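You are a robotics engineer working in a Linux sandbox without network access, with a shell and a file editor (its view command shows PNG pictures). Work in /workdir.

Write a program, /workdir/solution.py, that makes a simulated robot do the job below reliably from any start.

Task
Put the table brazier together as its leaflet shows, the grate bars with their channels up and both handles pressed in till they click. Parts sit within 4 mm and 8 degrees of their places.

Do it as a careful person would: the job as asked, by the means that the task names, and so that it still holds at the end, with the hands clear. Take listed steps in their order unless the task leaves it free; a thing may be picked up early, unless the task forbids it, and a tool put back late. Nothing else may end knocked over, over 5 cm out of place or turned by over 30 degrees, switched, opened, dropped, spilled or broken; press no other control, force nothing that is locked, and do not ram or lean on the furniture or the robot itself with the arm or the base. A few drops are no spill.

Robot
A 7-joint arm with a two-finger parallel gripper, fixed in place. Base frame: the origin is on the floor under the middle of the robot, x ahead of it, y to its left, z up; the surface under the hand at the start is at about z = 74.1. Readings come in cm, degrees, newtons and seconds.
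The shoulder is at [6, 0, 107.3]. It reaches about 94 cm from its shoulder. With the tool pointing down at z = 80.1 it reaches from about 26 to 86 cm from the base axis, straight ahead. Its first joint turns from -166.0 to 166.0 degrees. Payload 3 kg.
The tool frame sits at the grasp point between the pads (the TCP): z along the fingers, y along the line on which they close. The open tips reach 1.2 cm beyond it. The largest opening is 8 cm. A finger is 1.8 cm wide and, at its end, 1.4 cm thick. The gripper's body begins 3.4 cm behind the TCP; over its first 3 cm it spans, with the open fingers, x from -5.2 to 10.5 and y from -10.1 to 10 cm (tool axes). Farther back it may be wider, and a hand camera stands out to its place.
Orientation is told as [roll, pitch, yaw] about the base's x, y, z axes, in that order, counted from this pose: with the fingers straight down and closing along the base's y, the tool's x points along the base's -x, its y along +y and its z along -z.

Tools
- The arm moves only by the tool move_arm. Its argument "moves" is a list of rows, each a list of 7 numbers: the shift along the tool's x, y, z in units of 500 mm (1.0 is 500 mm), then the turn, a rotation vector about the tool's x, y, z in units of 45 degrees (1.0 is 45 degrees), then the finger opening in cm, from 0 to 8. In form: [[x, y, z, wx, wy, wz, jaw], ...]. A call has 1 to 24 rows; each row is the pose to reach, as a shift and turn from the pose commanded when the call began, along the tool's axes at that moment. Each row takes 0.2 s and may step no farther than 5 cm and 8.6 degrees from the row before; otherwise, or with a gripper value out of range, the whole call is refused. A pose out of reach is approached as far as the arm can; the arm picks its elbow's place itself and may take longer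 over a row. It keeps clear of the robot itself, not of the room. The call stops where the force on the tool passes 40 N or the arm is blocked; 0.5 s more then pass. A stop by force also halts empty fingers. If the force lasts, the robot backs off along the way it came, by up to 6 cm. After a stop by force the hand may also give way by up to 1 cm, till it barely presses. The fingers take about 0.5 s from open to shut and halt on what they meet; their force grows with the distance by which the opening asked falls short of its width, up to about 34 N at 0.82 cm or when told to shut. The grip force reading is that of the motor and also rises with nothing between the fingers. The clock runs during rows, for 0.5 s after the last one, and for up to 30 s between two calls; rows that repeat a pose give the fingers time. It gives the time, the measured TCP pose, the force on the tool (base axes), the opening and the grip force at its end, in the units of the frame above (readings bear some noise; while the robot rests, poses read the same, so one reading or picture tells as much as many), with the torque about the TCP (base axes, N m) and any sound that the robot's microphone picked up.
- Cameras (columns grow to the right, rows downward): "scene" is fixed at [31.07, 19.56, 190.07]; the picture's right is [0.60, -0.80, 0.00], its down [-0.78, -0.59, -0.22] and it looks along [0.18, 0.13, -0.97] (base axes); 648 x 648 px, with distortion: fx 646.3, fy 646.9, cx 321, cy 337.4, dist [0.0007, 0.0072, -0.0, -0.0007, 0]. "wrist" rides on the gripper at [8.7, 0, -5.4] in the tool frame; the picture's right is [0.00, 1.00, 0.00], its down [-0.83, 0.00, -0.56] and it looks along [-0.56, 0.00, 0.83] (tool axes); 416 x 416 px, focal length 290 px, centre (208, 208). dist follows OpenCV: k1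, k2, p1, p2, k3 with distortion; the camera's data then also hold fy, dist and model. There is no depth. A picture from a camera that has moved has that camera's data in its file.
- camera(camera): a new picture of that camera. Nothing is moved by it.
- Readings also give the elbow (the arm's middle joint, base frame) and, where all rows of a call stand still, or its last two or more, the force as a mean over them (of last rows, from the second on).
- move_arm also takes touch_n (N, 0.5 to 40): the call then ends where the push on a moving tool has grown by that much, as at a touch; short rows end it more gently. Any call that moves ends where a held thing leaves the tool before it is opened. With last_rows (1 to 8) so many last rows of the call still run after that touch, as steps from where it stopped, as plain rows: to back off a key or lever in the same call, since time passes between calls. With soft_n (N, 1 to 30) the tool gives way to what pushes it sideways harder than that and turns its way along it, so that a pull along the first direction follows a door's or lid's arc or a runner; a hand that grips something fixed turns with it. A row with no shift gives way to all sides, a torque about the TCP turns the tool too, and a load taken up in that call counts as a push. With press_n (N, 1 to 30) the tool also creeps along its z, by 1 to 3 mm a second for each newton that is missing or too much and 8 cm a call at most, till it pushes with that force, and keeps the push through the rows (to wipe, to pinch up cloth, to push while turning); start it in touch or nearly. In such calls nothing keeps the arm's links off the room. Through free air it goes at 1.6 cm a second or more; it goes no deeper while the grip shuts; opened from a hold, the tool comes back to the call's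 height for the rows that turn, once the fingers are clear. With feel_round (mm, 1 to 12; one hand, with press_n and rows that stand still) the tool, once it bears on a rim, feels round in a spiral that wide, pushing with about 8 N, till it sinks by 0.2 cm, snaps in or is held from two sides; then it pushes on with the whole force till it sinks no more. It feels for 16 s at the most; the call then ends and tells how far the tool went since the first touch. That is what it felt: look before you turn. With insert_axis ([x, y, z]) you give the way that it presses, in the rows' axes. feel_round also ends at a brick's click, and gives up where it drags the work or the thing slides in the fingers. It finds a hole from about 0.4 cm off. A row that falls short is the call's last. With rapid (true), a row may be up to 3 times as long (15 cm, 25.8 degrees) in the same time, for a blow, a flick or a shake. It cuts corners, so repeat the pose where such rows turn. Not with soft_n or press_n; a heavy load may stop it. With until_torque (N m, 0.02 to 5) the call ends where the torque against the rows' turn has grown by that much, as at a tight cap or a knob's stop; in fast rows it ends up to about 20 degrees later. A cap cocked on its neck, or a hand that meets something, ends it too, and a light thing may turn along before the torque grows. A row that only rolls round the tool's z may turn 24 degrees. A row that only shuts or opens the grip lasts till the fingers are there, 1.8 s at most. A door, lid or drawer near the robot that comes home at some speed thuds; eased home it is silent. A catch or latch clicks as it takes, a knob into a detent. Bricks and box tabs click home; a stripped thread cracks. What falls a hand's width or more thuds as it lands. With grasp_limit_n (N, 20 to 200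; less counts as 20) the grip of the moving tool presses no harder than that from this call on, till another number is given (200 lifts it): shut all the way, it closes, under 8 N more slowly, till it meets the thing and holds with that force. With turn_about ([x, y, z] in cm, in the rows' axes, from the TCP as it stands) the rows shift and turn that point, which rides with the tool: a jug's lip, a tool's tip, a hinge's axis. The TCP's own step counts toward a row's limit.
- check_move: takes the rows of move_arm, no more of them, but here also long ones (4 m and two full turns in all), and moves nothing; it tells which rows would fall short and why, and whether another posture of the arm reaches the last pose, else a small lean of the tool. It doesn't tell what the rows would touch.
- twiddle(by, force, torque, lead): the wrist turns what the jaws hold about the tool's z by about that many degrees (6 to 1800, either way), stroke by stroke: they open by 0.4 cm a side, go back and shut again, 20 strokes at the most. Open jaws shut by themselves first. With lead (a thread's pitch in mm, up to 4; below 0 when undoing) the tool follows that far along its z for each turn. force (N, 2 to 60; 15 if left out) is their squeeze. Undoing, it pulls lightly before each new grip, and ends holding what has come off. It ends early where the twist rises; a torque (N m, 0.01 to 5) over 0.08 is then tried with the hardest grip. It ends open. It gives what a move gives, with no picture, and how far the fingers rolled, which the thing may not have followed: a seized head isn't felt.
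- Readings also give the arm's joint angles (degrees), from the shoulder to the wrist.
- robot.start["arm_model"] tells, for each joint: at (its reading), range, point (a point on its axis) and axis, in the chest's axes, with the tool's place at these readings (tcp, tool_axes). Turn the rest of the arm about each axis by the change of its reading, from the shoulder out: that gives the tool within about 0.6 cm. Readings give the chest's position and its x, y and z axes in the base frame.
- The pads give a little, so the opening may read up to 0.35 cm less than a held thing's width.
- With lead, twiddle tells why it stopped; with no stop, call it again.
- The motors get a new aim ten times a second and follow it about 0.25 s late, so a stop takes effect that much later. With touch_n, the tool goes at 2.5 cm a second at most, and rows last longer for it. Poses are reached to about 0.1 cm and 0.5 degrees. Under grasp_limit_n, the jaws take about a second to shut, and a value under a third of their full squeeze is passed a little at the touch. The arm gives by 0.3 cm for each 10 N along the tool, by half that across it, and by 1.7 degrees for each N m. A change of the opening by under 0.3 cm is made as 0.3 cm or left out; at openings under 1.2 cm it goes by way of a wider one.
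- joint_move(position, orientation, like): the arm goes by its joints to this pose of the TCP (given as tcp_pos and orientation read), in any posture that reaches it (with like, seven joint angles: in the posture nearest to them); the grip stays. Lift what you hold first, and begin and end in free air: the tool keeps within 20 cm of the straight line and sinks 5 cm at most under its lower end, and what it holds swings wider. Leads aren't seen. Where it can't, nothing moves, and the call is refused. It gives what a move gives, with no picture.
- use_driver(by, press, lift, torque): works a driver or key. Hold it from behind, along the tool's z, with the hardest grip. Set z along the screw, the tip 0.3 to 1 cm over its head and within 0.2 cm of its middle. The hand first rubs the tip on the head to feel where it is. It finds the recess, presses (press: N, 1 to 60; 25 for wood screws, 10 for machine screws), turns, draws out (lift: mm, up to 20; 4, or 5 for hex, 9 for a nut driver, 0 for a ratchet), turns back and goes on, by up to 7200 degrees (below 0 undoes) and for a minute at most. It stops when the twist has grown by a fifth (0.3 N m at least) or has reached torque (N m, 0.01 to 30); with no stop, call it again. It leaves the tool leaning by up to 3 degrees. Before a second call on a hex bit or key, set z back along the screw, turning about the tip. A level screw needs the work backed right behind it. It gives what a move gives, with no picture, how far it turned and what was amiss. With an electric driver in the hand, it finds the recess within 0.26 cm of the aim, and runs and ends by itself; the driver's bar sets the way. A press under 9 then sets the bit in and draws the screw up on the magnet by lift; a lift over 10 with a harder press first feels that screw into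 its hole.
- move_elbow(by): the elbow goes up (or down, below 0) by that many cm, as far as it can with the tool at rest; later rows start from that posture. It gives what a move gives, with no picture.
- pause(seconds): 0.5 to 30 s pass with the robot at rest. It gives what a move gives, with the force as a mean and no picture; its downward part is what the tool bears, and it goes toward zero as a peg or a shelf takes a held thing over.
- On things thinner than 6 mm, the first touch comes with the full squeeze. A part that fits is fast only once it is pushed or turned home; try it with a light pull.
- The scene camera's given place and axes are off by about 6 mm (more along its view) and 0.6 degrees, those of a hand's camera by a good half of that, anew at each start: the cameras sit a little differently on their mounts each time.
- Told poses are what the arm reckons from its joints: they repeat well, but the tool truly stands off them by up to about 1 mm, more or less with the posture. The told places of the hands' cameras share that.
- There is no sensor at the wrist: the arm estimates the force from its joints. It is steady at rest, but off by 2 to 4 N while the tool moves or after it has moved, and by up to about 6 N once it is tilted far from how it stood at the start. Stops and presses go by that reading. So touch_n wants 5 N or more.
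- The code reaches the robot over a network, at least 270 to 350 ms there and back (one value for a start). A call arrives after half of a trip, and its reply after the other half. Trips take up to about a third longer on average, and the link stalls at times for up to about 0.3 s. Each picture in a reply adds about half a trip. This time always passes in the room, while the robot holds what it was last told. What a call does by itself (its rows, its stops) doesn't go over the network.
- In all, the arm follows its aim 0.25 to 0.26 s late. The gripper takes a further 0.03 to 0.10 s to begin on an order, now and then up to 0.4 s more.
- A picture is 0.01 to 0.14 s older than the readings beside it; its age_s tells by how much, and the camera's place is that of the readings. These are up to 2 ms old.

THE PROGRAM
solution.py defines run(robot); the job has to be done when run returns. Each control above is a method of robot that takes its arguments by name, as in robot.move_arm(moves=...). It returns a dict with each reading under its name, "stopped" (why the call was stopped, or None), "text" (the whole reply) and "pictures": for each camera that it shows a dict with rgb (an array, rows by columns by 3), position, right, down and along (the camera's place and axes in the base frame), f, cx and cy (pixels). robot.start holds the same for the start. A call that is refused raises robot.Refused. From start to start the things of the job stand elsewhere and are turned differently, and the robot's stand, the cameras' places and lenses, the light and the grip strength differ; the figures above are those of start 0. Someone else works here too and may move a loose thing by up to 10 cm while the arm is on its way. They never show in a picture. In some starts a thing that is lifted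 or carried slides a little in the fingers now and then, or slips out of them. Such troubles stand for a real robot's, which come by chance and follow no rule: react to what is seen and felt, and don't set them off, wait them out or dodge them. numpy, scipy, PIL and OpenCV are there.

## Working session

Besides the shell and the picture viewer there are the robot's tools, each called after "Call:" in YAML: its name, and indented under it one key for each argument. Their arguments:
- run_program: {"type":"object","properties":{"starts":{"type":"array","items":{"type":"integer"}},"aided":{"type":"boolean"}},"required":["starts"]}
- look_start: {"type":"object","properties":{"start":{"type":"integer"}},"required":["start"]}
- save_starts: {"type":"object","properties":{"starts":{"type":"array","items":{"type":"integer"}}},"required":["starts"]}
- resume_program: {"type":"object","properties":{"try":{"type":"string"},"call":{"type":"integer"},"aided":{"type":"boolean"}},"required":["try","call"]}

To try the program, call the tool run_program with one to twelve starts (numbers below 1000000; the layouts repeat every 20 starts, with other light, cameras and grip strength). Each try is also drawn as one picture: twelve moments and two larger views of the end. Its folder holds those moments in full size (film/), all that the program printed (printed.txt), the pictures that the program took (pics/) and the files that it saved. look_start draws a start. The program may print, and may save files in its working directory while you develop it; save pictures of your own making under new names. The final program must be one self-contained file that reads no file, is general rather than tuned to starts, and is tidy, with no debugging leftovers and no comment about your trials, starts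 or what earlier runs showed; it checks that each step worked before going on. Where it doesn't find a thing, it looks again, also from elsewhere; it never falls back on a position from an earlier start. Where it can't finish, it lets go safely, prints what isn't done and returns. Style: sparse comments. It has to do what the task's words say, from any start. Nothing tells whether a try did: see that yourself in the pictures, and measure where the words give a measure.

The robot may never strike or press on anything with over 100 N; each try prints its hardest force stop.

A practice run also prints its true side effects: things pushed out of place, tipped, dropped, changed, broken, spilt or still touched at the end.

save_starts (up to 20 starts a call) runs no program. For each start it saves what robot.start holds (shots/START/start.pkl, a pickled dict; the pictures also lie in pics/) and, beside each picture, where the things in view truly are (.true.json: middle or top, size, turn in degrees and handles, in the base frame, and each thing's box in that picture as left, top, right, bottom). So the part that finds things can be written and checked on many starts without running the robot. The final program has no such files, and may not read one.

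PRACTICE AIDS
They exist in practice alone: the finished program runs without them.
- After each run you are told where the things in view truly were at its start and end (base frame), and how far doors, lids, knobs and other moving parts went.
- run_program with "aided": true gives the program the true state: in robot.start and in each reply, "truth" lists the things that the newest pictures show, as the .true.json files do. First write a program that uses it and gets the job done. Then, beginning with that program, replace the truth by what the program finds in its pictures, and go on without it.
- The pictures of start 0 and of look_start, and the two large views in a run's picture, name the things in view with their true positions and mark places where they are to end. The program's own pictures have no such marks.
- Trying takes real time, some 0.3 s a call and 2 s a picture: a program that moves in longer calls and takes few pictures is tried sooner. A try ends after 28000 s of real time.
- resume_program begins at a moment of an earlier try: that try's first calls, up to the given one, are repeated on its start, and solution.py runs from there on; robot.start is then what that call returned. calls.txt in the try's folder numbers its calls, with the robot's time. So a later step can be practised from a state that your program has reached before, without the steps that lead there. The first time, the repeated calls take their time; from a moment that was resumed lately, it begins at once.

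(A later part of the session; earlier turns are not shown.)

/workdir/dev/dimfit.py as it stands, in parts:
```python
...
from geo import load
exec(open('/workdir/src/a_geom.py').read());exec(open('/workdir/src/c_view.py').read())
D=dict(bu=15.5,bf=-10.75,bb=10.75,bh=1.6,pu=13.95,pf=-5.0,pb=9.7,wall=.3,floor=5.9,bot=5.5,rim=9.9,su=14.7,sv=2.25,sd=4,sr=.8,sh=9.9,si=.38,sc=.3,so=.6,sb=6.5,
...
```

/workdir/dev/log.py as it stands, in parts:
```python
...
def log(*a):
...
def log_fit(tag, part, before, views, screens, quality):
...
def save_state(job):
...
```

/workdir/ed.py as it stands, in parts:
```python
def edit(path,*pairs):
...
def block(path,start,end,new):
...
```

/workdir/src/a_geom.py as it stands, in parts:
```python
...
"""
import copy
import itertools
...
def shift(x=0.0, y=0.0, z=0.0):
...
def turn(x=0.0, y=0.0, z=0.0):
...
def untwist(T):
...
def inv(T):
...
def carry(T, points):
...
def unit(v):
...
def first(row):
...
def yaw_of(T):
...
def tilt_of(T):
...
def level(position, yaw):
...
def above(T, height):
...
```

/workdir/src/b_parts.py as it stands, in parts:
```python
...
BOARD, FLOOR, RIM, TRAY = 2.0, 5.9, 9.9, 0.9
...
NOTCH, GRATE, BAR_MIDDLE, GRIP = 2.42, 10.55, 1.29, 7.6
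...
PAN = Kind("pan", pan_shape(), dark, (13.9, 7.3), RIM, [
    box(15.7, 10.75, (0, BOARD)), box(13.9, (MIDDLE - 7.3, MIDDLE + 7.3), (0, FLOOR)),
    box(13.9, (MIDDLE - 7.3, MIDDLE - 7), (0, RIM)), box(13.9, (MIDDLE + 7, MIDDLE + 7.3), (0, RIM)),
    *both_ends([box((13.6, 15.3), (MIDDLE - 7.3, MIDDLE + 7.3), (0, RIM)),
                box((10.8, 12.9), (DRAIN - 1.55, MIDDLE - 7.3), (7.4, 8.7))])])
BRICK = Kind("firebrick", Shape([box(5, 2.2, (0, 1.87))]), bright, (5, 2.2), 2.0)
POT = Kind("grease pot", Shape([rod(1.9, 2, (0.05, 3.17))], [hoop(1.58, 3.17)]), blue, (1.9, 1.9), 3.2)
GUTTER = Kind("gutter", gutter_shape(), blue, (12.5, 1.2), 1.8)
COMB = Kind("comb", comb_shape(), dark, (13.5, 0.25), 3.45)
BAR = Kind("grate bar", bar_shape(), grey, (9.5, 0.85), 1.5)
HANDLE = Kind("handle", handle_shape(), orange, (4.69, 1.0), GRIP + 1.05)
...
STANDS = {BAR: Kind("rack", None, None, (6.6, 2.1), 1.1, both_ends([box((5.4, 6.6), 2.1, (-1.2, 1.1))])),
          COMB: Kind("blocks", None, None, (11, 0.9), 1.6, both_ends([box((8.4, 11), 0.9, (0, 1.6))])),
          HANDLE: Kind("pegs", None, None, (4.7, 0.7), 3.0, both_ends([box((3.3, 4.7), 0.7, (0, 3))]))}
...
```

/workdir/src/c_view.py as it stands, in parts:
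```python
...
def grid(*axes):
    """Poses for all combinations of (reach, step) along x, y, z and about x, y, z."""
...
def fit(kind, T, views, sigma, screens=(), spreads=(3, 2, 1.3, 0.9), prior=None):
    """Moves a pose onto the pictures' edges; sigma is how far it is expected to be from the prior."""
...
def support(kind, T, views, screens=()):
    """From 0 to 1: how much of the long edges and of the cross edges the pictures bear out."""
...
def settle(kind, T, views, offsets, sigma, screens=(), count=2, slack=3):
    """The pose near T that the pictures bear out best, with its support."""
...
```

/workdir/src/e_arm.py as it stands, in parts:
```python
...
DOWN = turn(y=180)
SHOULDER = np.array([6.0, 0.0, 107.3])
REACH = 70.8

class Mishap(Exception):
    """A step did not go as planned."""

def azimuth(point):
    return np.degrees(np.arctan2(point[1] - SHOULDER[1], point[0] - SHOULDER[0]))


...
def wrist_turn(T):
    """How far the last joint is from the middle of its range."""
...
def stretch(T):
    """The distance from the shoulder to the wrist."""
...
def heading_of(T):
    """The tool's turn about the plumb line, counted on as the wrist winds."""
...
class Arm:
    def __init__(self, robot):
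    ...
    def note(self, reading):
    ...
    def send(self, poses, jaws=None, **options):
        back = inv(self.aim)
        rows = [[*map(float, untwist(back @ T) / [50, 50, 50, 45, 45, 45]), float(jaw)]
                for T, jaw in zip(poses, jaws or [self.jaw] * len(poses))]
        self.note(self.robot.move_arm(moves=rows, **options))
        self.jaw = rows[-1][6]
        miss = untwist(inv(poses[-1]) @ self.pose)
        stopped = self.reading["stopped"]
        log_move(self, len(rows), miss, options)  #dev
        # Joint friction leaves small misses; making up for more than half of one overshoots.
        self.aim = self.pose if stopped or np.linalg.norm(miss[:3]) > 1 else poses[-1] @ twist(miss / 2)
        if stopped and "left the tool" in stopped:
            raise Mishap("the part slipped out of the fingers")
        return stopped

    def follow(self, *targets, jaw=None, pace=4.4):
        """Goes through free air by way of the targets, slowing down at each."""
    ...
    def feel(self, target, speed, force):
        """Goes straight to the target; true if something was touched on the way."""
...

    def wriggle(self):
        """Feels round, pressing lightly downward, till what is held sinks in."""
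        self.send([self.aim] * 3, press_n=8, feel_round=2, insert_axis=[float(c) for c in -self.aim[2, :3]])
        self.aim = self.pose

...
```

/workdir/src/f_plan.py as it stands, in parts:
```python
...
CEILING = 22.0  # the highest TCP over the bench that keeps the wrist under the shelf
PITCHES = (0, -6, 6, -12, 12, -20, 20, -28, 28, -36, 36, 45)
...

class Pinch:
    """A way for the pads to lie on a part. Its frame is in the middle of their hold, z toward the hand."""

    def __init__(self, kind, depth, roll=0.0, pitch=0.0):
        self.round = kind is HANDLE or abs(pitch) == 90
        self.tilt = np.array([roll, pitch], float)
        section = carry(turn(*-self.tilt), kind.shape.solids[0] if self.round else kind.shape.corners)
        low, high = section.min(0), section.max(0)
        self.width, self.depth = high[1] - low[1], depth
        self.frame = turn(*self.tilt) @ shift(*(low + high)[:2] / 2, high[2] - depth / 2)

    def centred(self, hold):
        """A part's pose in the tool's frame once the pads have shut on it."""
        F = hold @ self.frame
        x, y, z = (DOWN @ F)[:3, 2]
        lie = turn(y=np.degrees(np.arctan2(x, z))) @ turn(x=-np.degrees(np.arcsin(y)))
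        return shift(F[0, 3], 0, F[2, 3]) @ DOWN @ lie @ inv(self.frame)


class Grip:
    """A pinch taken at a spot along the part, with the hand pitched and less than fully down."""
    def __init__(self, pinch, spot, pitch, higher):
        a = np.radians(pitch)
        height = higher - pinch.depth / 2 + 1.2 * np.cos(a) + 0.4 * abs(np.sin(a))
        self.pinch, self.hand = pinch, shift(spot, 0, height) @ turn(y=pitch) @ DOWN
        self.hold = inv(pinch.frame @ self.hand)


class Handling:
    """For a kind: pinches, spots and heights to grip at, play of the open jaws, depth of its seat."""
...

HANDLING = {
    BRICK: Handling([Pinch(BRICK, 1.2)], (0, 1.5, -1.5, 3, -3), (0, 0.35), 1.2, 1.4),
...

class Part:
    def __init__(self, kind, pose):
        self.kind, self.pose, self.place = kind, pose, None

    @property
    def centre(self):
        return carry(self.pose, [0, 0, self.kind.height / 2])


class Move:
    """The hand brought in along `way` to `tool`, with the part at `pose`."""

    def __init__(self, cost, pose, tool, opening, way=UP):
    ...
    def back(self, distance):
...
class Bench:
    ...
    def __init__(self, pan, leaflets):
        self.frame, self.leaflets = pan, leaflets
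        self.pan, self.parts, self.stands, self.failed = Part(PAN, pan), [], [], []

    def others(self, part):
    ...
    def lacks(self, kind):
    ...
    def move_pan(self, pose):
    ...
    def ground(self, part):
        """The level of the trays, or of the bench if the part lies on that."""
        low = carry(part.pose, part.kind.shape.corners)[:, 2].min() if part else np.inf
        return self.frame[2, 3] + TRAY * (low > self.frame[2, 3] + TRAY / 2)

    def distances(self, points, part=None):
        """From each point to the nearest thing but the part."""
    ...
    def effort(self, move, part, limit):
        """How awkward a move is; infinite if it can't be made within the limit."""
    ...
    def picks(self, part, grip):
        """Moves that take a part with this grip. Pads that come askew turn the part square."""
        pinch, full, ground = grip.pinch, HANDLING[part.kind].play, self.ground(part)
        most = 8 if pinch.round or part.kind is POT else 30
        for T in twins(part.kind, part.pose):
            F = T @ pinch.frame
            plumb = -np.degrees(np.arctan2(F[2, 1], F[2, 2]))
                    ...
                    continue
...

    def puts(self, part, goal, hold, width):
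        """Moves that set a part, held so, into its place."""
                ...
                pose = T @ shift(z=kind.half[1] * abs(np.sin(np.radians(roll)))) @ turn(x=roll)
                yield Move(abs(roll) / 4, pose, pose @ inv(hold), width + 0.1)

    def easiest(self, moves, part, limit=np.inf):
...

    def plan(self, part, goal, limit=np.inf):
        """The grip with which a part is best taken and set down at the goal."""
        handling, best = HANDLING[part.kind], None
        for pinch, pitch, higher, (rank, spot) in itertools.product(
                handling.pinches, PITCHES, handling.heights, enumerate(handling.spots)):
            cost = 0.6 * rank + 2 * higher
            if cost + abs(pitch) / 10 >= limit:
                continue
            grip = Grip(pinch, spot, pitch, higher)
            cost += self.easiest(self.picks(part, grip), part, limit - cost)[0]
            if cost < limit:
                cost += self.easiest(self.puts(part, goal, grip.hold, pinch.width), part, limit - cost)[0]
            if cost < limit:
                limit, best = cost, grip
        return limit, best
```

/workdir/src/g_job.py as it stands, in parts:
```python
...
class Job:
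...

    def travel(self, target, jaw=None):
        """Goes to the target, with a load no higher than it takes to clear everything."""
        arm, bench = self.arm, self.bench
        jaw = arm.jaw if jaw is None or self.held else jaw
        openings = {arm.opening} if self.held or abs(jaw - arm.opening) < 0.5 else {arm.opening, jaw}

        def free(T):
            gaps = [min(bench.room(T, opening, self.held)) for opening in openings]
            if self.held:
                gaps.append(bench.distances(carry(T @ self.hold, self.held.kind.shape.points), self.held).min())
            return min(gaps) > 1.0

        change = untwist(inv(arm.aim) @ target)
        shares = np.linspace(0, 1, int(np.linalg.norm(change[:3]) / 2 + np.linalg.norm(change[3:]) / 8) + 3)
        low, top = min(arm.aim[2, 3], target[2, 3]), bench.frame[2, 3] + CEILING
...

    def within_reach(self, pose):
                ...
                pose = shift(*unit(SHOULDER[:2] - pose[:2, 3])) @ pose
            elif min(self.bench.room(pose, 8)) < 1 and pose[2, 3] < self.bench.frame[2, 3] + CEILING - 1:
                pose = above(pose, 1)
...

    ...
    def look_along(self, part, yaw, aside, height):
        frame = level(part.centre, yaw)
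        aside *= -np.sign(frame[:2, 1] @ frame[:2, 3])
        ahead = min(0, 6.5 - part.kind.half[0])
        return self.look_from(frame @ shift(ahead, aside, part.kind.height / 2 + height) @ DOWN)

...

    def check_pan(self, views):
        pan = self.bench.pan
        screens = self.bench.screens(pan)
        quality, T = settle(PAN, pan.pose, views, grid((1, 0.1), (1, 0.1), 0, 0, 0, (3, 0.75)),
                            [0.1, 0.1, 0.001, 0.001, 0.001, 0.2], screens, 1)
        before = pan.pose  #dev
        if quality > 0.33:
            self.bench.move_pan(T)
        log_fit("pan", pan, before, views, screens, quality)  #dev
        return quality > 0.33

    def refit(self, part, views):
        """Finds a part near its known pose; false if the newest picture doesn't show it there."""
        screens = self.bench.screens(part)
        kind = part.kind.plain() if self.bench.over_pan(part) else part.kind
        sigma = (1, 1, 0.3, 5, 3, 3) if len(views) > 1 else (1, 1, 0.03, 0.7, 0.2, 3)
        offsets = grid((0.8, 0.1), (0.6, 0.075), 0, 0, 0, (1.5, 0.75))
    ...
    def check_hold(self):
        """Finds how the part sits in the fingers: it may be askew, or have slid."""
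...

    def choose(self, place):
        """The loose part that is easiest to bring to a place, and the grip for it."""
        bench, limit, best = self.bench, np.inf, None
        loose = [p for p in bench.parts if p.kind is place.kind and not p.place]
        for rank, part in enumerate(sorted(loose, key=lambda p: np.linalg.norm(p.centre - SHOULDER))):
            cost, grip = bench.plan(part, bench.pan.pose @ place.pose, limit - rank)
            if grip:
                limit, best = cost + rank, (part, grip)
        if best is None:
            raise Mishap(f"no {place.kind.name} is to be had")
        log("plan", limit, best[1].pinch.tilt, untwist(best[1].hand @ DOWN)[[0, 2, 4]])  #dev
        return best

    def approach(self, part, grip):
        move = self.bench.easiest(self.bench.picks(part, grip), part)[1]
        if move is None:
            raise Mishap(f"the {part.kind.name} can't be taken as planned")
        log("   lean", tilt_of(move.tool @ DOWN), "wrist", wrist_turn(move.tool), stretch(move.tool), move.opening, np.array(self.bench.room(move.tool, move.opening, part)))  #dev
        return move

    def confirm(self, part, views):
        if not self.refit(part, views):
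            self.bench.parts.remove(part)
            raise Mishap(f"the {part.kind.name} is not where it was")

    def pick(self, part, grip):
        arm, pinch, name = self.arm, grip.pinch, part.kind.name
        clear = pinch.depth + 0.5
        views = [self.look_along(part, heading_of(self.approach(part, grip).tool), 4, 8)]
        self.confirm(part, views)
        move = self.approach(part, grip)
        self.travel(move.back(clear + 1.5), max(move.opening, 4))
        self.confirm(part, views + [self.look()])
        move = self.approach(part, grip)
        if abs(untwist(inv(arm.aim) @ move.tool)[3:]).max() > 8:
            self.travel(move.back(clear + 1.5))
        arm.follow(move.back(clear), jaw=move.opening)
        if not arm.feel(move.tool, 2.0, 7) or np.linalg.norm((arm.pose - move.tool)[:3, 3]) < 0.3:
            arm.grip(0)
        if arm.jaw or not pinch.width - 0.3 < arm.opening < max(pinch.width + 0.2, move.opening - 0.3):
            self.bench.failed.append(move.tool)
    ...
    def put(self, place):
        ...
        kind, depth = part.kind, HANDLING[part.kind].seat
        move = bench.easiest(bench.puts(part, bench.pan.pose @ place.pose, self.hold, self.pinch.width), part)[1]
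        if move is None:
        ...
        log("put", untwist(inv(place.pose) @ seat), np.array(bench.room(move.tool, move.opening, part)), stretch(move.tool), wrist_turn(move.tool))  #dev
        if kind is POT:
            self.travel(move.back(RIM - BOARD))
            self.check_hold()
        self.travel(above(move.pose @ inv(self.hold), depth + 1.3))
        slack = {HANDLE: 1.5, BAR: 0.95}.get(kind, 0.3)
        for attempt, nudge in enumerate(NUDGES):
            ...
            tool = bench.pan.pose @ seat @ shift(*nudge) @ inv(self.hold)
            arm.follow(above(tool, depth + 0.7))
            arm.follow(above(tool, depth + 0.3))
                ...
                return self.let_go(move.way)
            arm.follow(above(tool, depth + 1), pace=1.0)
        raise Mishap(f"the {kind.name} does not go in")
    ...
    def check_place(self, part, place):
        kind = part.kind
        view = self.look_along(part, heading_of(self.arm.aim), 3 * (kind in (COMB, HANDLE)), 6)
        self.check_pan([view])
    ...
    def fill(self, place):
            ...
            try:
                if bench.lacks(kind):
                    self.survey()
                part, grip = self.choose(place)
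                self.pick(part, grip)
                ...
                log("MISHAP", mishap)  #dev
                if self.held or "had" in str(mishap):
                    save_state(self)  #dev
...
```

View /workdir/v/a.png

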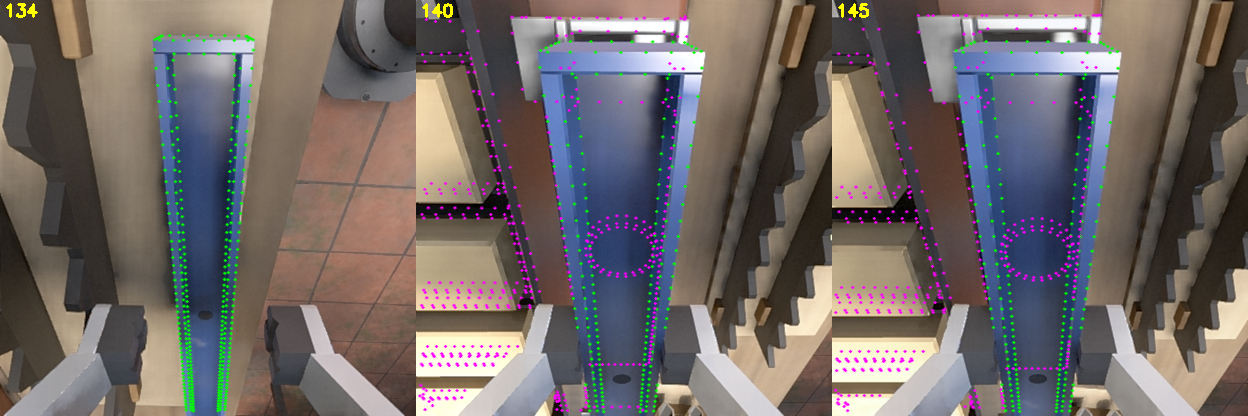

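```bash
cd /workdir && python3 - <<'E'
from ed import *
edit('e_arm.py','''def azimuth''','''class Stuck(Mishap):
    """The arm can't get there in its present posture."""


def azimuth''','''            raise Mishap("the part slipped out of the fingers")
''','''            raise Mishap("the part slipped out of the fingers")
        if np.linalg.norm(miss / [1, 1, 1, 5, 5, 5]) > 0.4 and any("out of reach" in key for key in self.reading):
            raise Stuck("the arm fell short")
''','''    def wriggle(''','''    def unwind(self, top):
        """Goes up to free air in front of the robot, and into the plain posture with the elbow up."""
        heading = azimuth(self.pose[:3, 3])
        home = level([*SHOULDER[:2], top + 4], heading) @ shift(44) @ DOWN
        with contextlib.suppress(self.robot.Refused):
            self.note(self.robot.move_elbow(by=15))
        for target in (above(self.aim, top - self.aim[2, 3]), home):
            with contextlib.suppress(Stuck):
                self.follow(target, pace=3)
        if self.pose[2, 3] > top - 1:
            with contextlib.suppress(self.robot.Refused):
                self.note(self.robot.joint_move(position=home[:3, 3].tolist(), orientation=[0, 0, heading],
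                                                like=[heading, -5, 0, 143, 0, 42, 0]))
        self.aim = self.pose

    def rub(self, way, force):
        """Presses down on what the fingertips touch and takes it along."""
        steps = np.r_[np.zeros(4), np.linspace(0, 1, 20)]
        self.send([shift(*t * way) @ self.aim for t in steps], press_n=force)
        self.aim = self.pose

    def wriggle(''','REACH = 70.8','REACH = 71.2')
edit('a_geom.py','import copy','import contextlib\nimport copy')

edit('f_plan.py','''        a = np.radians(pitch)
        height = higher - pinch.depth / 2 + 1.2 * np.cos(a) + 0.4 * abs(np.sin(a))
        self.pinch, self.hand = pinch, shift(spot, 0, height) @ turn(y=pitch) @ DOWN
        self.hold = inv(pinch.frame @ self.hand)
''','''        self.pinch, self.hand = pinch, shift(spot, 0, higher - pinch.depth / 2) @ on_tips(pitch)
        self.hold = inv(pinch.frame @ self.hand)
        self.awkward = False
''','class Pinch:','''def on_tips(pitch):
    """The pose of a pitched tool whose fingertips are at the origin's level."""
    a = np.radians(pitch)
    return shift(z=1.2 * np.cos(a) + 0.4 * abs(np.sin(a))) @ turn(y=pitch) @ DOWN


class Pinch:''','''        self.kind, self.pose, self.place = kind, pose, None
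''','''        self.kind, self.pose, self.place = kind, pose, None
        self.stray, self.slid = stray, 0
''','def __init__(self, kind, pose):\n        self.kind, self.pose, self.place','def __init__(self, kind, pose, stray=False):\n        self.kind, self.pose, self.place',
'''        return carry(self.pose, [0, 0, self.kind.height / 2])
''','''        return carry(self.pose, [0, 0, self.kind.height / 2])

    @property
    def points(self):
        return carry(self.pose, self.kind.shape.points)
''','carry(part.pose, part.kind.shape.corners)[:, 2].min()','part.points[:, 2].min()',
'''        self.pan, self.parts, self.stands, self.failed = Part(PAN, pan), [], [], []
''','''        self.pan, self.parts, self.stands = Part(PAN, pan), [], []
        self.failed, self.pulled = [], set()
''')
block('f_plan.py','HANDLING = {','class Part','''def sides(kind, *pinches):
    return [Pinch(kind, depth, side * roll) for depth, roll in pinches for side in ((1, -1) if roll else (1,))]


HANDLING = {
    BRICK: Handling(sides(BRICK, (1.2, 0), (1.6, 90)), (0, 1.5, -1.5, 3, -3), (0, 0.35), 1.2, 1.4),
    POT: Handling([Pinch(POT, 1.3)] + [Pinch(POT, 2.8, 0, a) for a in (90, -90, 180, -180)],
                  (0,), (0, 0.3), 1.2, 0.9),
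    GUTTER: Handling(sides(GUTTER, (1.2, 0), (1.7, 90), (1.2, 180)), (-4.6, 0, 4.6, -7, 7), (0,), 0.9, 1.1),
    COMB: Handling(sides(COMB, (1.42, 0), (0.42, 90)), (-1.5, 1.5, -4.5, 4.5), (0, 0.6), 1.2, 1.9),
    BAR: Handling(sides(BAR, (0.77, 0), (1.25, 0), (1.45, 48.6), (1.55, 90), (1.45, 131.4), (1.2, 180)),
                  (-2, -3.8, 0, 3.8, -8.1, 8.1), (0,), 0.26, 1.3),
    HANDLE: Handling(sides(HANDLE, *[(2.25, roll) for roll in range(0, 71, 10)]), (0, -2, 2), (0,), 1.2, 3.3)}


''')
block('f_plan.py','    def plan(',None,'''    def plan(self, part, goal, limit=np.inf):
        """The grip with which a part is best taken, and put at the goal or else laid down more upright."""
        handling, best = HANDLING[part.kind], None
        for direct, pinch, pitch, higher, (rank, spot) in itertools.product(
                (True, False), handling.pinches, PITCHES, handling.heights, enumerate(handling.spots)):
            cost = 0.6 * rank + 2 * higher + (0 if direct else 8 + abs(pinch.tilt).sum() / 10)
            if cost + abs(pitch) / 10 >= limit or higher > pinch.depth / 2 or not (direct or part.stray):
                continue
            if direct and abs(pinch.tilt).sum() > (90 if pinch.round else 0):
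                continue
            grip = Grip(pinch, spot, pitch, higher)
            taking = self.easiest(self.picks(part, grip), part, limit - cost)[0]
            cost, grip.awkward = cost + taking, taking > 8
            if cost < limit:
                moves = self.puts(part, goal, grip.hold, pinch) if direct else self.lays(part, grip.hold, pinch)
                cost += self.easiest(moves, part, limit - cost)[0]
            if cost < limit:
                limit, best = cost, grip
        return limit, best

    def lays(self, part, hold, pinch):
        return []

    def rubbing(self, part, spot, way):
        """The move that sets the shut fingers on a spot from where they can go this way."""
        tools = [level(spot, yaw) @ on_tips(pitch) for yaw in range(0, 360, 15) for pitch in (0, 12, -12, 24, 36)]
        moves = [Move(0, part.pose, tool, 0.5) for tool in tools]
        moves.sort(key=lambda move: tilt_of(move.tool @ DOWN) + abs(wrist_turn(move.tool)) / 8)
        for move in moves:
            end = Move(0, part.pose, shift(*way) @ move.tool, 0.5)
            if self.effort(move, part, 12) < 12 and self.effort(end, part, 12) < 12:
                return move
        return None

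    def part_slide(self, part, goal, limit):
        """How to slide a part to where it is easier to take: the move onto its top, and the way."""
        start, points, best = part.pose, part.points, None
        core = carry(start, [0, 0, GRIP]) if part.kind is HANDLE else part.centre
        near = abs((points - core) @ start[:3, 0]) < 2
        top = np.r_[core[:2], points[near, 2].max()]
        gap = min(0.3, self.distances(points, part).min()) - 0.1
        for length, angle in itertools.product((3, 6, 9), range(0, 360, 45)):
            way = length * turn(z=yaw_of(start) + angle)[:3, 0]
            x, y, _ = carry(inv(self.frame), core + way)
            if length >= limit or abs(x) > 42 or y < -22:
                continue
            if all(self.distances(points + t * way, part).min() > gap for t in np.linspace(0.1, 1, length + 1)):
                move = self.rubbing(part, top, way)
                part.pose = shift(*way) @ start
                cost = length + self.plan(part, goal, limit - length)[0] if move else np.inf
                part.pose = start
                if cost < limit:
                    limit, best = cost, (move, way)
        return best

    def tray_pull(self, part):
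        """How to pull the tray of a far bar or handle a little nearer: the move onto it, and the way."""
        along, across = part.pose[:3, :2].T[::-1 if part.kind is BAR else 1] * [1, 1, 0]
        along = along * np.sign(along @ (SHOULDER - part.centre))
        across = across * np.sign(across @ (part.centre - self.pan.centre)) * (part.kind is HANDLE)
        for distance in (14, 17, 10, 7):
            spot = np.r_[part.centre[:2], self.frame[2, 3] + TRAY + 0.1] + distance * along + 5 * across
            move = self.rubbing(part, spot, 4.3 * along)
            if move:
                return move, 4.3 * along
        return None
''')
edit('f_plan.py','def puts(self, part, goal, hold, width)','def puts(self, part, goal, hold, pinch)','inv(hold), width + 0.1','inv(hold), pinch.width + 0.1',
'HANDLING[part.kind].play, self.ground(part)','max(HANDLING[part.kind].play, part.stray), self.ground(part)')

edit('g_job.py','''    def travel(self, target, jaw=None):
''','''    def travel(self, target, jaw=None):
        arm, top = self.arm, self.bench.frame[2, 3] + CEILING
        if abs(arm.reading["joint angles"][2]) > 85 and not self.held and abs(target - arm.aim).max() > 12:
            log("NOTE unwind")  #dev
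            arm.unwind(top)
        try:
            self.go_round(target, jaw)
        except Stuck:
            log("NOTE stuck")  #dev
            arm.unwind(top)
            self.go_round(target, jaw)

    def go_round(self, target, jaw):
''','''            elif min(self.bench.room''','''            elif stretch(pose) < 29:
                pose = shift(*unit(pose[:2, 3] - SHOULDER[:2])) @ pose
            elif min(self.bench.room''','''        aside *= -np.sign(frame[:2, 1] @ frame[:2, 3])
''','''        aside *= np.sign(frame[:2, 1] @ frame[:2, 3]) * (1 if stretch(frame @ DOWN) < 36 else -1)
''','self.hold, self.pinch.width), part)','self.hold, self.pinch), part)')
block('g_job.py','    def check_pan(','    def refit(','''    def check_pan(self, views):
        """Follows the pan, which slides easily; false if the pictures don't show it nearby."""
        pan, sigma = self.bench.pan, [0.03, 0.03, 0.001, 0.001, 0.001, 0.05]
        screens = self.bench.screens(pan)
        T = fit(PAN, pan.pose, views, sigma, screens, (2, 1.3))
        quality = support(PAN, T, views, screens)
        better, moved = settle(PAN, T, views, grid((1.2, 0.1), (1.2, 0.1), 0, 0, 0, (3, 0.75)), sigma, screens)
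        if better > max(quality + 0.06, 0.4):
            quality, T = better, moved
        before = pan.pose  #dev
        if quality > 0.35:
            self.bench.move_pan(T)
        log_fit("pan", pan, before, views, screens, quality)  #dev
        return quality > 0.35

''')
block('g_job.py','    def choose(','    def approach(','''    def choose(self, place):
        """The loose part that is easiest to bring to a place, and the grip for it. Strays go first."""
        bench, goal = self.bench, self.bench.pan.pose @ place.pose
        loose = [p for p in bench.parts if p.kind is place.kind and not p.place]
        loose = sorted([p for p in loose if p.stray] or loose, key=lambda p: np.linalg.norm(p.centre - SHOULDER))
        limit, part, grip = np.inf, loose[0], None
        for rank, other in enumerate(loose):
            cost, found = bench.plan(other, goal, limit - rank)
            if found:
                limit, part, grip = cost + rank, other, found
        if grip is None or grip.awkward:
            if self.make_room(part, goal, limit):
                return self.choose(place)
        if grip is None:
            raise Mishap(f"the hand can't get at the {place.kind.name}")
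        log("plan", limit, grip.pinch.tilt, untwist(grip.hand @ DOWN)[[0, 2, 4]])  #dev
        return part, grip

    def make_room(self, part, goal, limit):
        """Slides a part that is hard to get at, or its tray; true if something was moved."""
        bench, kind, slide = self.bench, part.kind, None
        mounted = kind in STANDS and not part.stray
        if mounted and kind not in bench.pulled and np.linalg.norm(part.centre - SHOULDER) > 80:
            slide = bench.tray_pull(part)
        elif not mounted and part.slid < 3:
            slide = bench.part_slide(part, goal, limit + 2)
        if slide is None:
            return False
        move, way = slide
        log("NOTE slide", kind.name, way, limit)  #dev
        self.travel(move.back(2), move.opening)
        self.arm.feel(move.back(-0.7), 1.2, 6)
        self.arm.rub(way, 12 if mounted else 8)
        self.arm.follow(above(self.arm.aim, 3), pace=1.0)
        if mounted:
            bench.pulled.add(kind)
            for other in bench.parts + bench.stands:
                if other.kind in (kind, STANDS[kind]) and not other.place:
                    other.pose = shift(*0.92 * way) @ other.pose
        else:
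            part.pose, part.slid = shift(*0.92 * way) @ part.pose, part.slid + 1
        return True

''')
edit('g_job.py','''        if kind is POT:
            self.travel(move.back(RIM - BOARD))
            self.check_hold()
        self.travel(above(move.pose @ inv(self.hold), depth + 1.3))
''','''        hover = RIM - BOARD if kind is POT else depth + 1.3
        self.travel(move.back(hover))
''','arm.follow(above(tool, depth + 0.7))','arm.follow(above(tool, depth + 0.7), pace=1.5)','arm.follow(above(tool, depth + 1), pace=1.0)','arm.follow(above(tool, hover), pace=1.0)',
'view = self.look_along(part, heading_of(self.arm.aim),','heading = yaw_of(self.bench.frame) + 90 if kind is POT else heading_of(self.arm.aim)\n        view = self.look_along(part, heading,',
'"had" in str','"get at" in str','''                part, grip = self.choose''','''                if bench.lacks(kind):
                    return save_state(self)
                part, grip = self.choose''')
E
python3 build.py dev
```

```text
1600 lines
```

Call:
run_program:
  starts: [7,25,40,43,46]
  aided: true

```text
start 7: the program ran to its end; ended at 359 s after 178 calls; force stops 0; side effects: none; picture: runs/020_start7/film.png
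truly, at the start (base frame, cm): brazier pan middle [58.5, 14.6, 79.9], turned -84.0 degrees; grate bar middle [39.9, 47.5, 77.8], turned 6.0 degrees; grate bar middle [43.3, 47.9, 77.8], turned 6.0 degrees; grate bar middle [46.6, 48.2, 77.8], turned 6.0 degrees; grate bar middle [50.0, 48.6, 77.8], turned 6.0 degrees; grate bar middle [53.4, 49.0, 77.8], turned 6.0 degrees; grate bar middle [56.8, 49.3, 77.8], turned 6.0 degrees; grate bar middle [60.2, 49.7, 77.8], turned 6.0 degrees; grate bar middle [63.5, 50.0, 77.8], turned 6.0 degrees; grate bar middle [66.9, 50.4, 77.8], turned 6.0 degrees; grate comb middle [40.6, 14.1, 77.6], turned -84.0 degrees; grate comb middle [44.4, 14.5, 77.6], turned -84.0 degrees; grease gutter middle [36.2, 13.7, 76.8], turned -84.0 degrees; small firebrick middle [41.1, -23.2, 76.8], turned 144.0 degrees; small firebrick middle [50.7, -18.0, 76.9], turned -176.0 degrees; small firebrick middle [58.2, -24.5, 76.9], turned 6.0 degrees
truly, at the end (base frame, cm): brazier pan middle [58.5, 14.6, 79.9], turned -83.0 degrees; grate bar middle [39.9, 47.5, 77.8], turned 6.0 degrees; grate bar middle [43.3, 47.9, 77.8], turned 6.0 degrees; grate bar middle [46.6, 48.2, 77.8], turned 6.0 degrees; grate bar middle [50.0, 48.6, 77.8], turned 6.0 degrees; grate bar middle [53.4, 49.0, 77.8], turned 6.0 degrees; grate bar middle [56.8, 49.3, 77.8], turned 6.0 degrees; grate bar middle [60.2, 49.7, 77.8], turned 6.0 degrees; grate bar middle [63.5, 50.0, 77.8], turned 6.0 degrees; grate bar middle [66.9, 50.4, 77.8], turned 6.0 degrees; grate comb middle [66.6, 15.6, 84.8], turned -83.0 degrees; grate comb middle [46.5, 14.7, 77.2], turned -88.0 degrees; grease gutter middle [50.7, 13.7, 83.7], turned -83.0 degrees; small firebrick middle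 [59.7, 24.2, 81.9], turned 97.0 degrees; small firebrick middle [61.8, 5.6, 81.9], turned 97.0 degrees; small firebrick middle [60.4, 18.0, 81.9], turned -83.0 degrees

start 25: the program ran to its end; ended at 133 s after 60 calls; force stops 0; side effects: none; picture: runs/020_start25/film.png
truly, at the start (base frame, cm): brazier pan middle [66.2, 4.1, 78.7], turned -90.0 degrees; grate bar middle [50.8, 34.6, 76.6], turned 12.0 degrees; grate bar middle [54.1, 35.3, 76.6], turned 12.0 degrees; grate bar middle [57.5, 36.0, 76.6], turned 12.0 degrees; grate bar middle [60.8, 36.7, 76.6], turned 12.0 degrees; grate bar middle [64.1, 37.4, 76.6], turned 12.0 degrees; grate bar middle [67.5, 38.2, 76.6], turned 12.0 degrees; grate bar middle [70.8, 38.9, 76.6], turned 12.0 degrees; grate bar middle [74.1, 39.6, 76.6], turned 12.0 degrees; grate bar middle [77.4, 40.3, 76.6], turned 12.0 degrees; grate comb middle [47.0, 4.3, 76.3], turned -88.0 degrees; grate comb middle [50.8, 4.4, 76.3], turned -88.0 degrees; grease gutter middle [42.6, 4.1, 75.5], turned -88.0 degrees; small firebrick middle [48.7, -30.3, 75.6], turned 2.0 degrees; small firebrick middle [56.3, -30.0, 75.6], turned 2.0 degrees; small firebrick middle [63.9, -29.7, 75.6], turned 2.0 degrees
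truly, at the end (base frame, cm): brazier pan middle [66.2, 4.1, 78.7], turned -90.0 degrees; grate bar middle [50.8, 34.6, 76.6], turned 12.0 degrees; grate bar middle [54.1, 35.3, 76.6], turned 12.0 degrees; grate bar middle [57.5, 36.0, 76.6], turned 12.0 degrees; grate bar middle [60.8, 36.7, 76.6], turned 12.0 degrees; grate bar middle [64.1, 37.4, 76.6], turned 12.0 degrees; grate bar middle [67.5, 38.2, 76.6], turned 12.0 degrees; grate bar middle [70.8, 38.9, 76.6], turned 12.0 degrees; grate bar middle [74.1, 39.6, 76.6], turned 12.0 degrees; grate bar middle [77.4, 40.3, 76.6], turned 12.0 degrees; grate comb middle [47.0, 4.3, 76.3], turned -88.0 degrees; grate comb middle [50.8, 4.4, 76.3], turned -88.0 degrees; grease gutter middle [42.6, 4.1, 75.5], turned -88.0 degrees; small firebrick middle [68.5, 13.3, 80.6], turned -90.0 degrees; small firebrick middle [56.9, -30.2, 75.6], turned 6.0 degrees; small firebrick middle [63.9, -29.7, 75.6], turned 2.0 degrees

start 40: the program ran to its end; ended at 347 s after 175 calls; force stops 0; side effects: none; picture: runs/020_start40/film.png
truly, at the start (base frame, cm): brazier pan middle [55.5, 39.6, 79.2], turned -48.0 degrees; grate bar middle [20.6, 48.5, 77.1], turned 54.0 degrees; grate bar middle [22.6, 51.2, 77.1], turned 54.0 degrees; grate bar middle [24.6, 54.0, 77.1], turned 54.0 degrees; grate bar middle [26.6, 56.7, 77.1], turned 54.0 degrees; grate bar middle [28.6, 59.5, 77.1], turned 54.0 degrees; grate bar middle [30.6, 62.3, 77.1], turned 54.0 degrees; grate bar middle [32.6, 65.0, 77.1], turned 54.0 degrees; grate bar middle [34.6, 67.8, 77.1], turned 54.0 degrees; grate bar middle [36.6, 70.5, 77.1], turned 54.0 degrees; grate comb middle [41.5, 27.0, 76.8], turned -51.0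 degrees; grate comb middle [44.4, 29.4, 76.8], turned -51.0 degrees; grease gutter middle [38.1, 24.2, 76.0], turned -51.0 degrees; small firebrick middle [66.3, -3.3, 76.1], turned -121.0 degrees; small firebrick middle [68.7, 8.0, 76.1], turned 42.0 degrees; small firebrick middle [74.3, 13.1, 76.1], turned 42.0 degrees
truly, at the end (base frame, cm): brazier pan middle [55.5, 39.6, 79.2], turned -48.0 degrees; grate bar middle [20.6, 48.5, 77.1], turned 54.0 degrees; grate bar middle [22.6, 51.2, 77.1], turned 54.0 degrees; grate bar middle [24.6, 54.0, 77.1], turned 54.0 degrees; grate bar middle [26.6, 56.7, 77.1], turned 54.0 degrees; grate bar middle [28.6, 59.5, 77.1], turned 54.0 degrees; grate bar middle [30.6, 62.3, 77.1], turned 54.0 degrees; grate bar middle [32.6, 65.0, 77.1], turned 54.0 degrees; grate bar middle [34.6, 67.8, 77.1], turned 54.0 degrees; grate bar middle [36.6, 70.5, 77.1], turned 54.0 degrees; grate comb middle [61.6, 45.1, 84.0], turned -48.0 degrees; grate comb middle [45.7, 30.4, 76.8], turned -52.0 degrees; grease gutter middle [49.7, 34.3, 82.9], turned -48.0 degrees; small firebrick middle [50.9, 48.1, 81.1], turned -48.0 degrees; small firebrick middle [63.5, 34.2, 81.1], turned -48.0 degrees; small firebrick middle [55.1, 43.5, 81.1], turned -48.0 degrees

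start 43: the program ran to its end; ended at 893 s after 435 calls; force stops 1, the hardest at 54 N; side effects: none; picture: runs/020_start43/film.png
truly, at the start (base frame, cm): brazier pan middle [71.9, 10.4, 78.2], turned -85.0 degrees; grate bar middle [49.8, 39.0, 76.1], turned 8.0 degrees; grate bar middle [53.2, 39.4, 76.1], turned 8.0 degrees; grate bar middle [56.5, 39.9, 76.1], turned 8.0 degrees; grate bar middle [59.9, 40.4, 76.1], turned 8.0 degrees; grate bar middle [63.3, 40.8, 76.1], turned 8.0 degrees; grate bar middle [66.6, 41.3, 76.1], turned 8.0 degrees; grate bar middle [70.0, 41.8, 76.1], turned 8.0 degrees; grate bar middle [73.4, 42.2, 76.1], turned 8.0 degrees; grate bar middle [76.7, 42.7, 76.1], turned 8.0 degrees; grate comb middle [52.1, 8.6, 75.9], turned -86.0 degrees; grate comb middle [55.9, 8.9, 75.9], turned -86.0 degrees; grease gutter middle [47.7, 8.4, 75.1], turned -86.0 degrees; small firebrick middle [56.9, -30.6, 75.2], turned -166.0 degrees; small firebrick middle [63.9, -23.9, 75.2], turned 4.0 degrees; small firebrick middle [77.2, -29.0, 75.2], turned -161.0 degrees
truly, at the end (base frame, cm): brazier pan middle [72.0, 10.4, 78.2], turned -85.0 degrees; grate bar middle [74.4, -1.5, 84.5], turned -86.0 degrees; grate bar middle [74.1, 1.5, 84.5], turned -86.0 degrees; grate bar middle [73.8, 4.5, 84.5], turned -86.0 degrees; grate bar middle [73.6, 7.5, 84.5], turned -86.0 degrees; grate bar middle [73.3, 10.5, 84.5], turned -86.0 degrees; grate bar middle [73.0, 13.5, 84.5], turned -86.0 degrees; grate bar middle [72.5, 19.4, 84.7], turned -86.0 degrees; grate bar middle [72.3, 22.5, 84.5], turned -86.0 degrees; grate comb middle [80.2, 11.0, 83.1], turned -85.0 degrees; grate comb middle [68.4,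 10.1, 83.1], turned -85.0 degrees; grease gutter middle [64.1, 9.7, 82.0], turned -85.0 degrees; small firebrick middle [73.4, 19.9, 80.2], turned 95.0 degrees; small firebrick middle [75.0, 1.2, 80.2], turned -85.0 degrees; small firebrick middle [74.0, 13.7, 80.2], turned 95.0 degrees; small firebrick middle [74.6, 7.4, 80.2], turned -85.0 degrees

start 46: the program ran to its end; ended at 779 s after 402 calls; force stops 0; side effects: none; picture: runs/020_start46/film.png
truly, at the start (base frame, cm): brazier pan middle [72.0, 19.1, 78.8], turned -94.0 degrees; grate bar middle [53.2, 48.8, 76.7], turned 2.0 degrees; grate bar middle [56.6, 48.9, 76.7], turned 2.0 degrees; grate bar middle [60.0, 49.0, 76.7], turned 2.0 degrees; grate bar middle [63.4, 49.1, 76.7], turned 2.0 degrees; grate bar middle [66.8, 49.2, 76.7], turned 2.0 degrees; grate bar middle [70.2, 49.3, 76.7], turned 2.0 degrees; grate bar middle [73.6, 49.4, 76.7], turned 2.0 degrees; grate bar middle [77.0, 49.5, 76.7], turned 2.0 degrees; grate bar middle [80.4, 49.6, 76.7], turned 2.0 degrees; grate comb middle [52.1, 19.8, 76.4], turned -93.0 degrees; grate comb middle [55.9, 19.7, 76.4], turned -93.0 degrees; grease gutter middle [47.7, 20.1, 75.6], turned -93.0 degrees; small firebrick middle [56.4, -18.7, 75.7], turned -170.0 degrees; small firebrick middle [64.9, -15.4, 75.7], turned -1.0 degrees; small firebrick middle [72.5, -15.5, 75.7], turned -1.0 degrees
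truly, at the end (base frame, cm): brazier pan middle [72.0, 19.1, 78.8], turned -94.0 degrees; grate bar middle [72.6, 7.0, 85.1], turned -94.0 degrees; grate bar middle [72.7, 10.0, 85.1], turned -94.0 degrees; grate bar middle [72.9, 13.0, 85.1], turned -94.0 degrees; grate bar middle [73.0, 16.0, 85.1], turned -94.0 degrees; grate bar middle [73.4, 18.9, 85.1], turned -94.0 degrees; grate bar middle [73.4, 21.9, 85.1], turned -94.0 degrees; grate bar middle [74.1, 31.0, 85.1], turned -94.0 degrees; grate comb middle [80.2, 18.4, 83.6], turned -94.0 degrees; grate comb middle [68.5, 19.3, 83.6], turned -94.0 degrees; grease gutter middle [64.1, 19.6, 82.5], turned -94.0 degrees; small firebrick middle [73.6, 9.6, 80.7], turned -94.0 degrees; small firebrick middle [74.1, 15.8, 80.7], turned -94.0 degrees; small firebrick middle [74.6, 22.0, 80.7], turned 86.0 degrees; grease pot middle [64.1, 19.6, 77.4], turned -26.0 degrees; brazier handle middle [73.2, 4.3, 84.8], turned -94.0 degrees
```

```bash
cd /workdir && ls && wc -l src/*.py && python3 sm.py '020*'
```

```text
build.py
dev
ed.py
geo.py
lg.sh
lst.py
mont.py
o1.txt
o2.txt
pics
runs
shots
show.py
sm.py
solution.py
src
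src_v1
start0
t1.py
t10.py
t11.py
t12.py
t13.py
t14.py
t15.py
t16.py
t17.py
t18.py
t19.py
t2.py
t20.py
t21.py
t22.py
t23.py
t24.py
t25.py
t26.py
t27.py
t28.py
t29.py
t3.py
t30.py
t4.py
t5.py
t6.py
t7.py
t8.py
t9.py
v
  186 src/a_geom.py
  125 src/b_parts.py
  317 src/c_view.py
   71 src/d_find.py
  139 src/e_arm.py
  310 src/f_plan.py
  398 src/g_job.py
 1546 total
020_start25 (end brick 2 #60) | [brick 2] #60 the part slipped out of the fingers
020_start40 (end comb 2 #175) | [brick 1] #42 slide 0.1,-0.4,-0; [comb 2] #175 the part slipped out of the fingers
020_start43 (end handle 2 #435) | [brick 4] #93 slide firebrick [-4.57 -7.75  0.  ] 18.72; #102 a move was stopped: stopped in row 4: the force on th; #104 the firebrick is not where it was; #104 survey; #125 slide firebrick [ 0.61 -2.94  0.  ] 13.93; [handle 1] #407 snap', 'stops so far; [handle 2] #431 snap', 'stops so far
020_start46 (end handle 2 #402) | [bar 8] #311 slide grate bar [-4.3  -0.14 -0.  ] 10.87; [handle 1] #374 snap; [handle 2] #398 snap
020_start7 (end comb 2 #178) | [gutter] #139 high 1.13; [comb 2] #178 the part slipped out of the fingers
```

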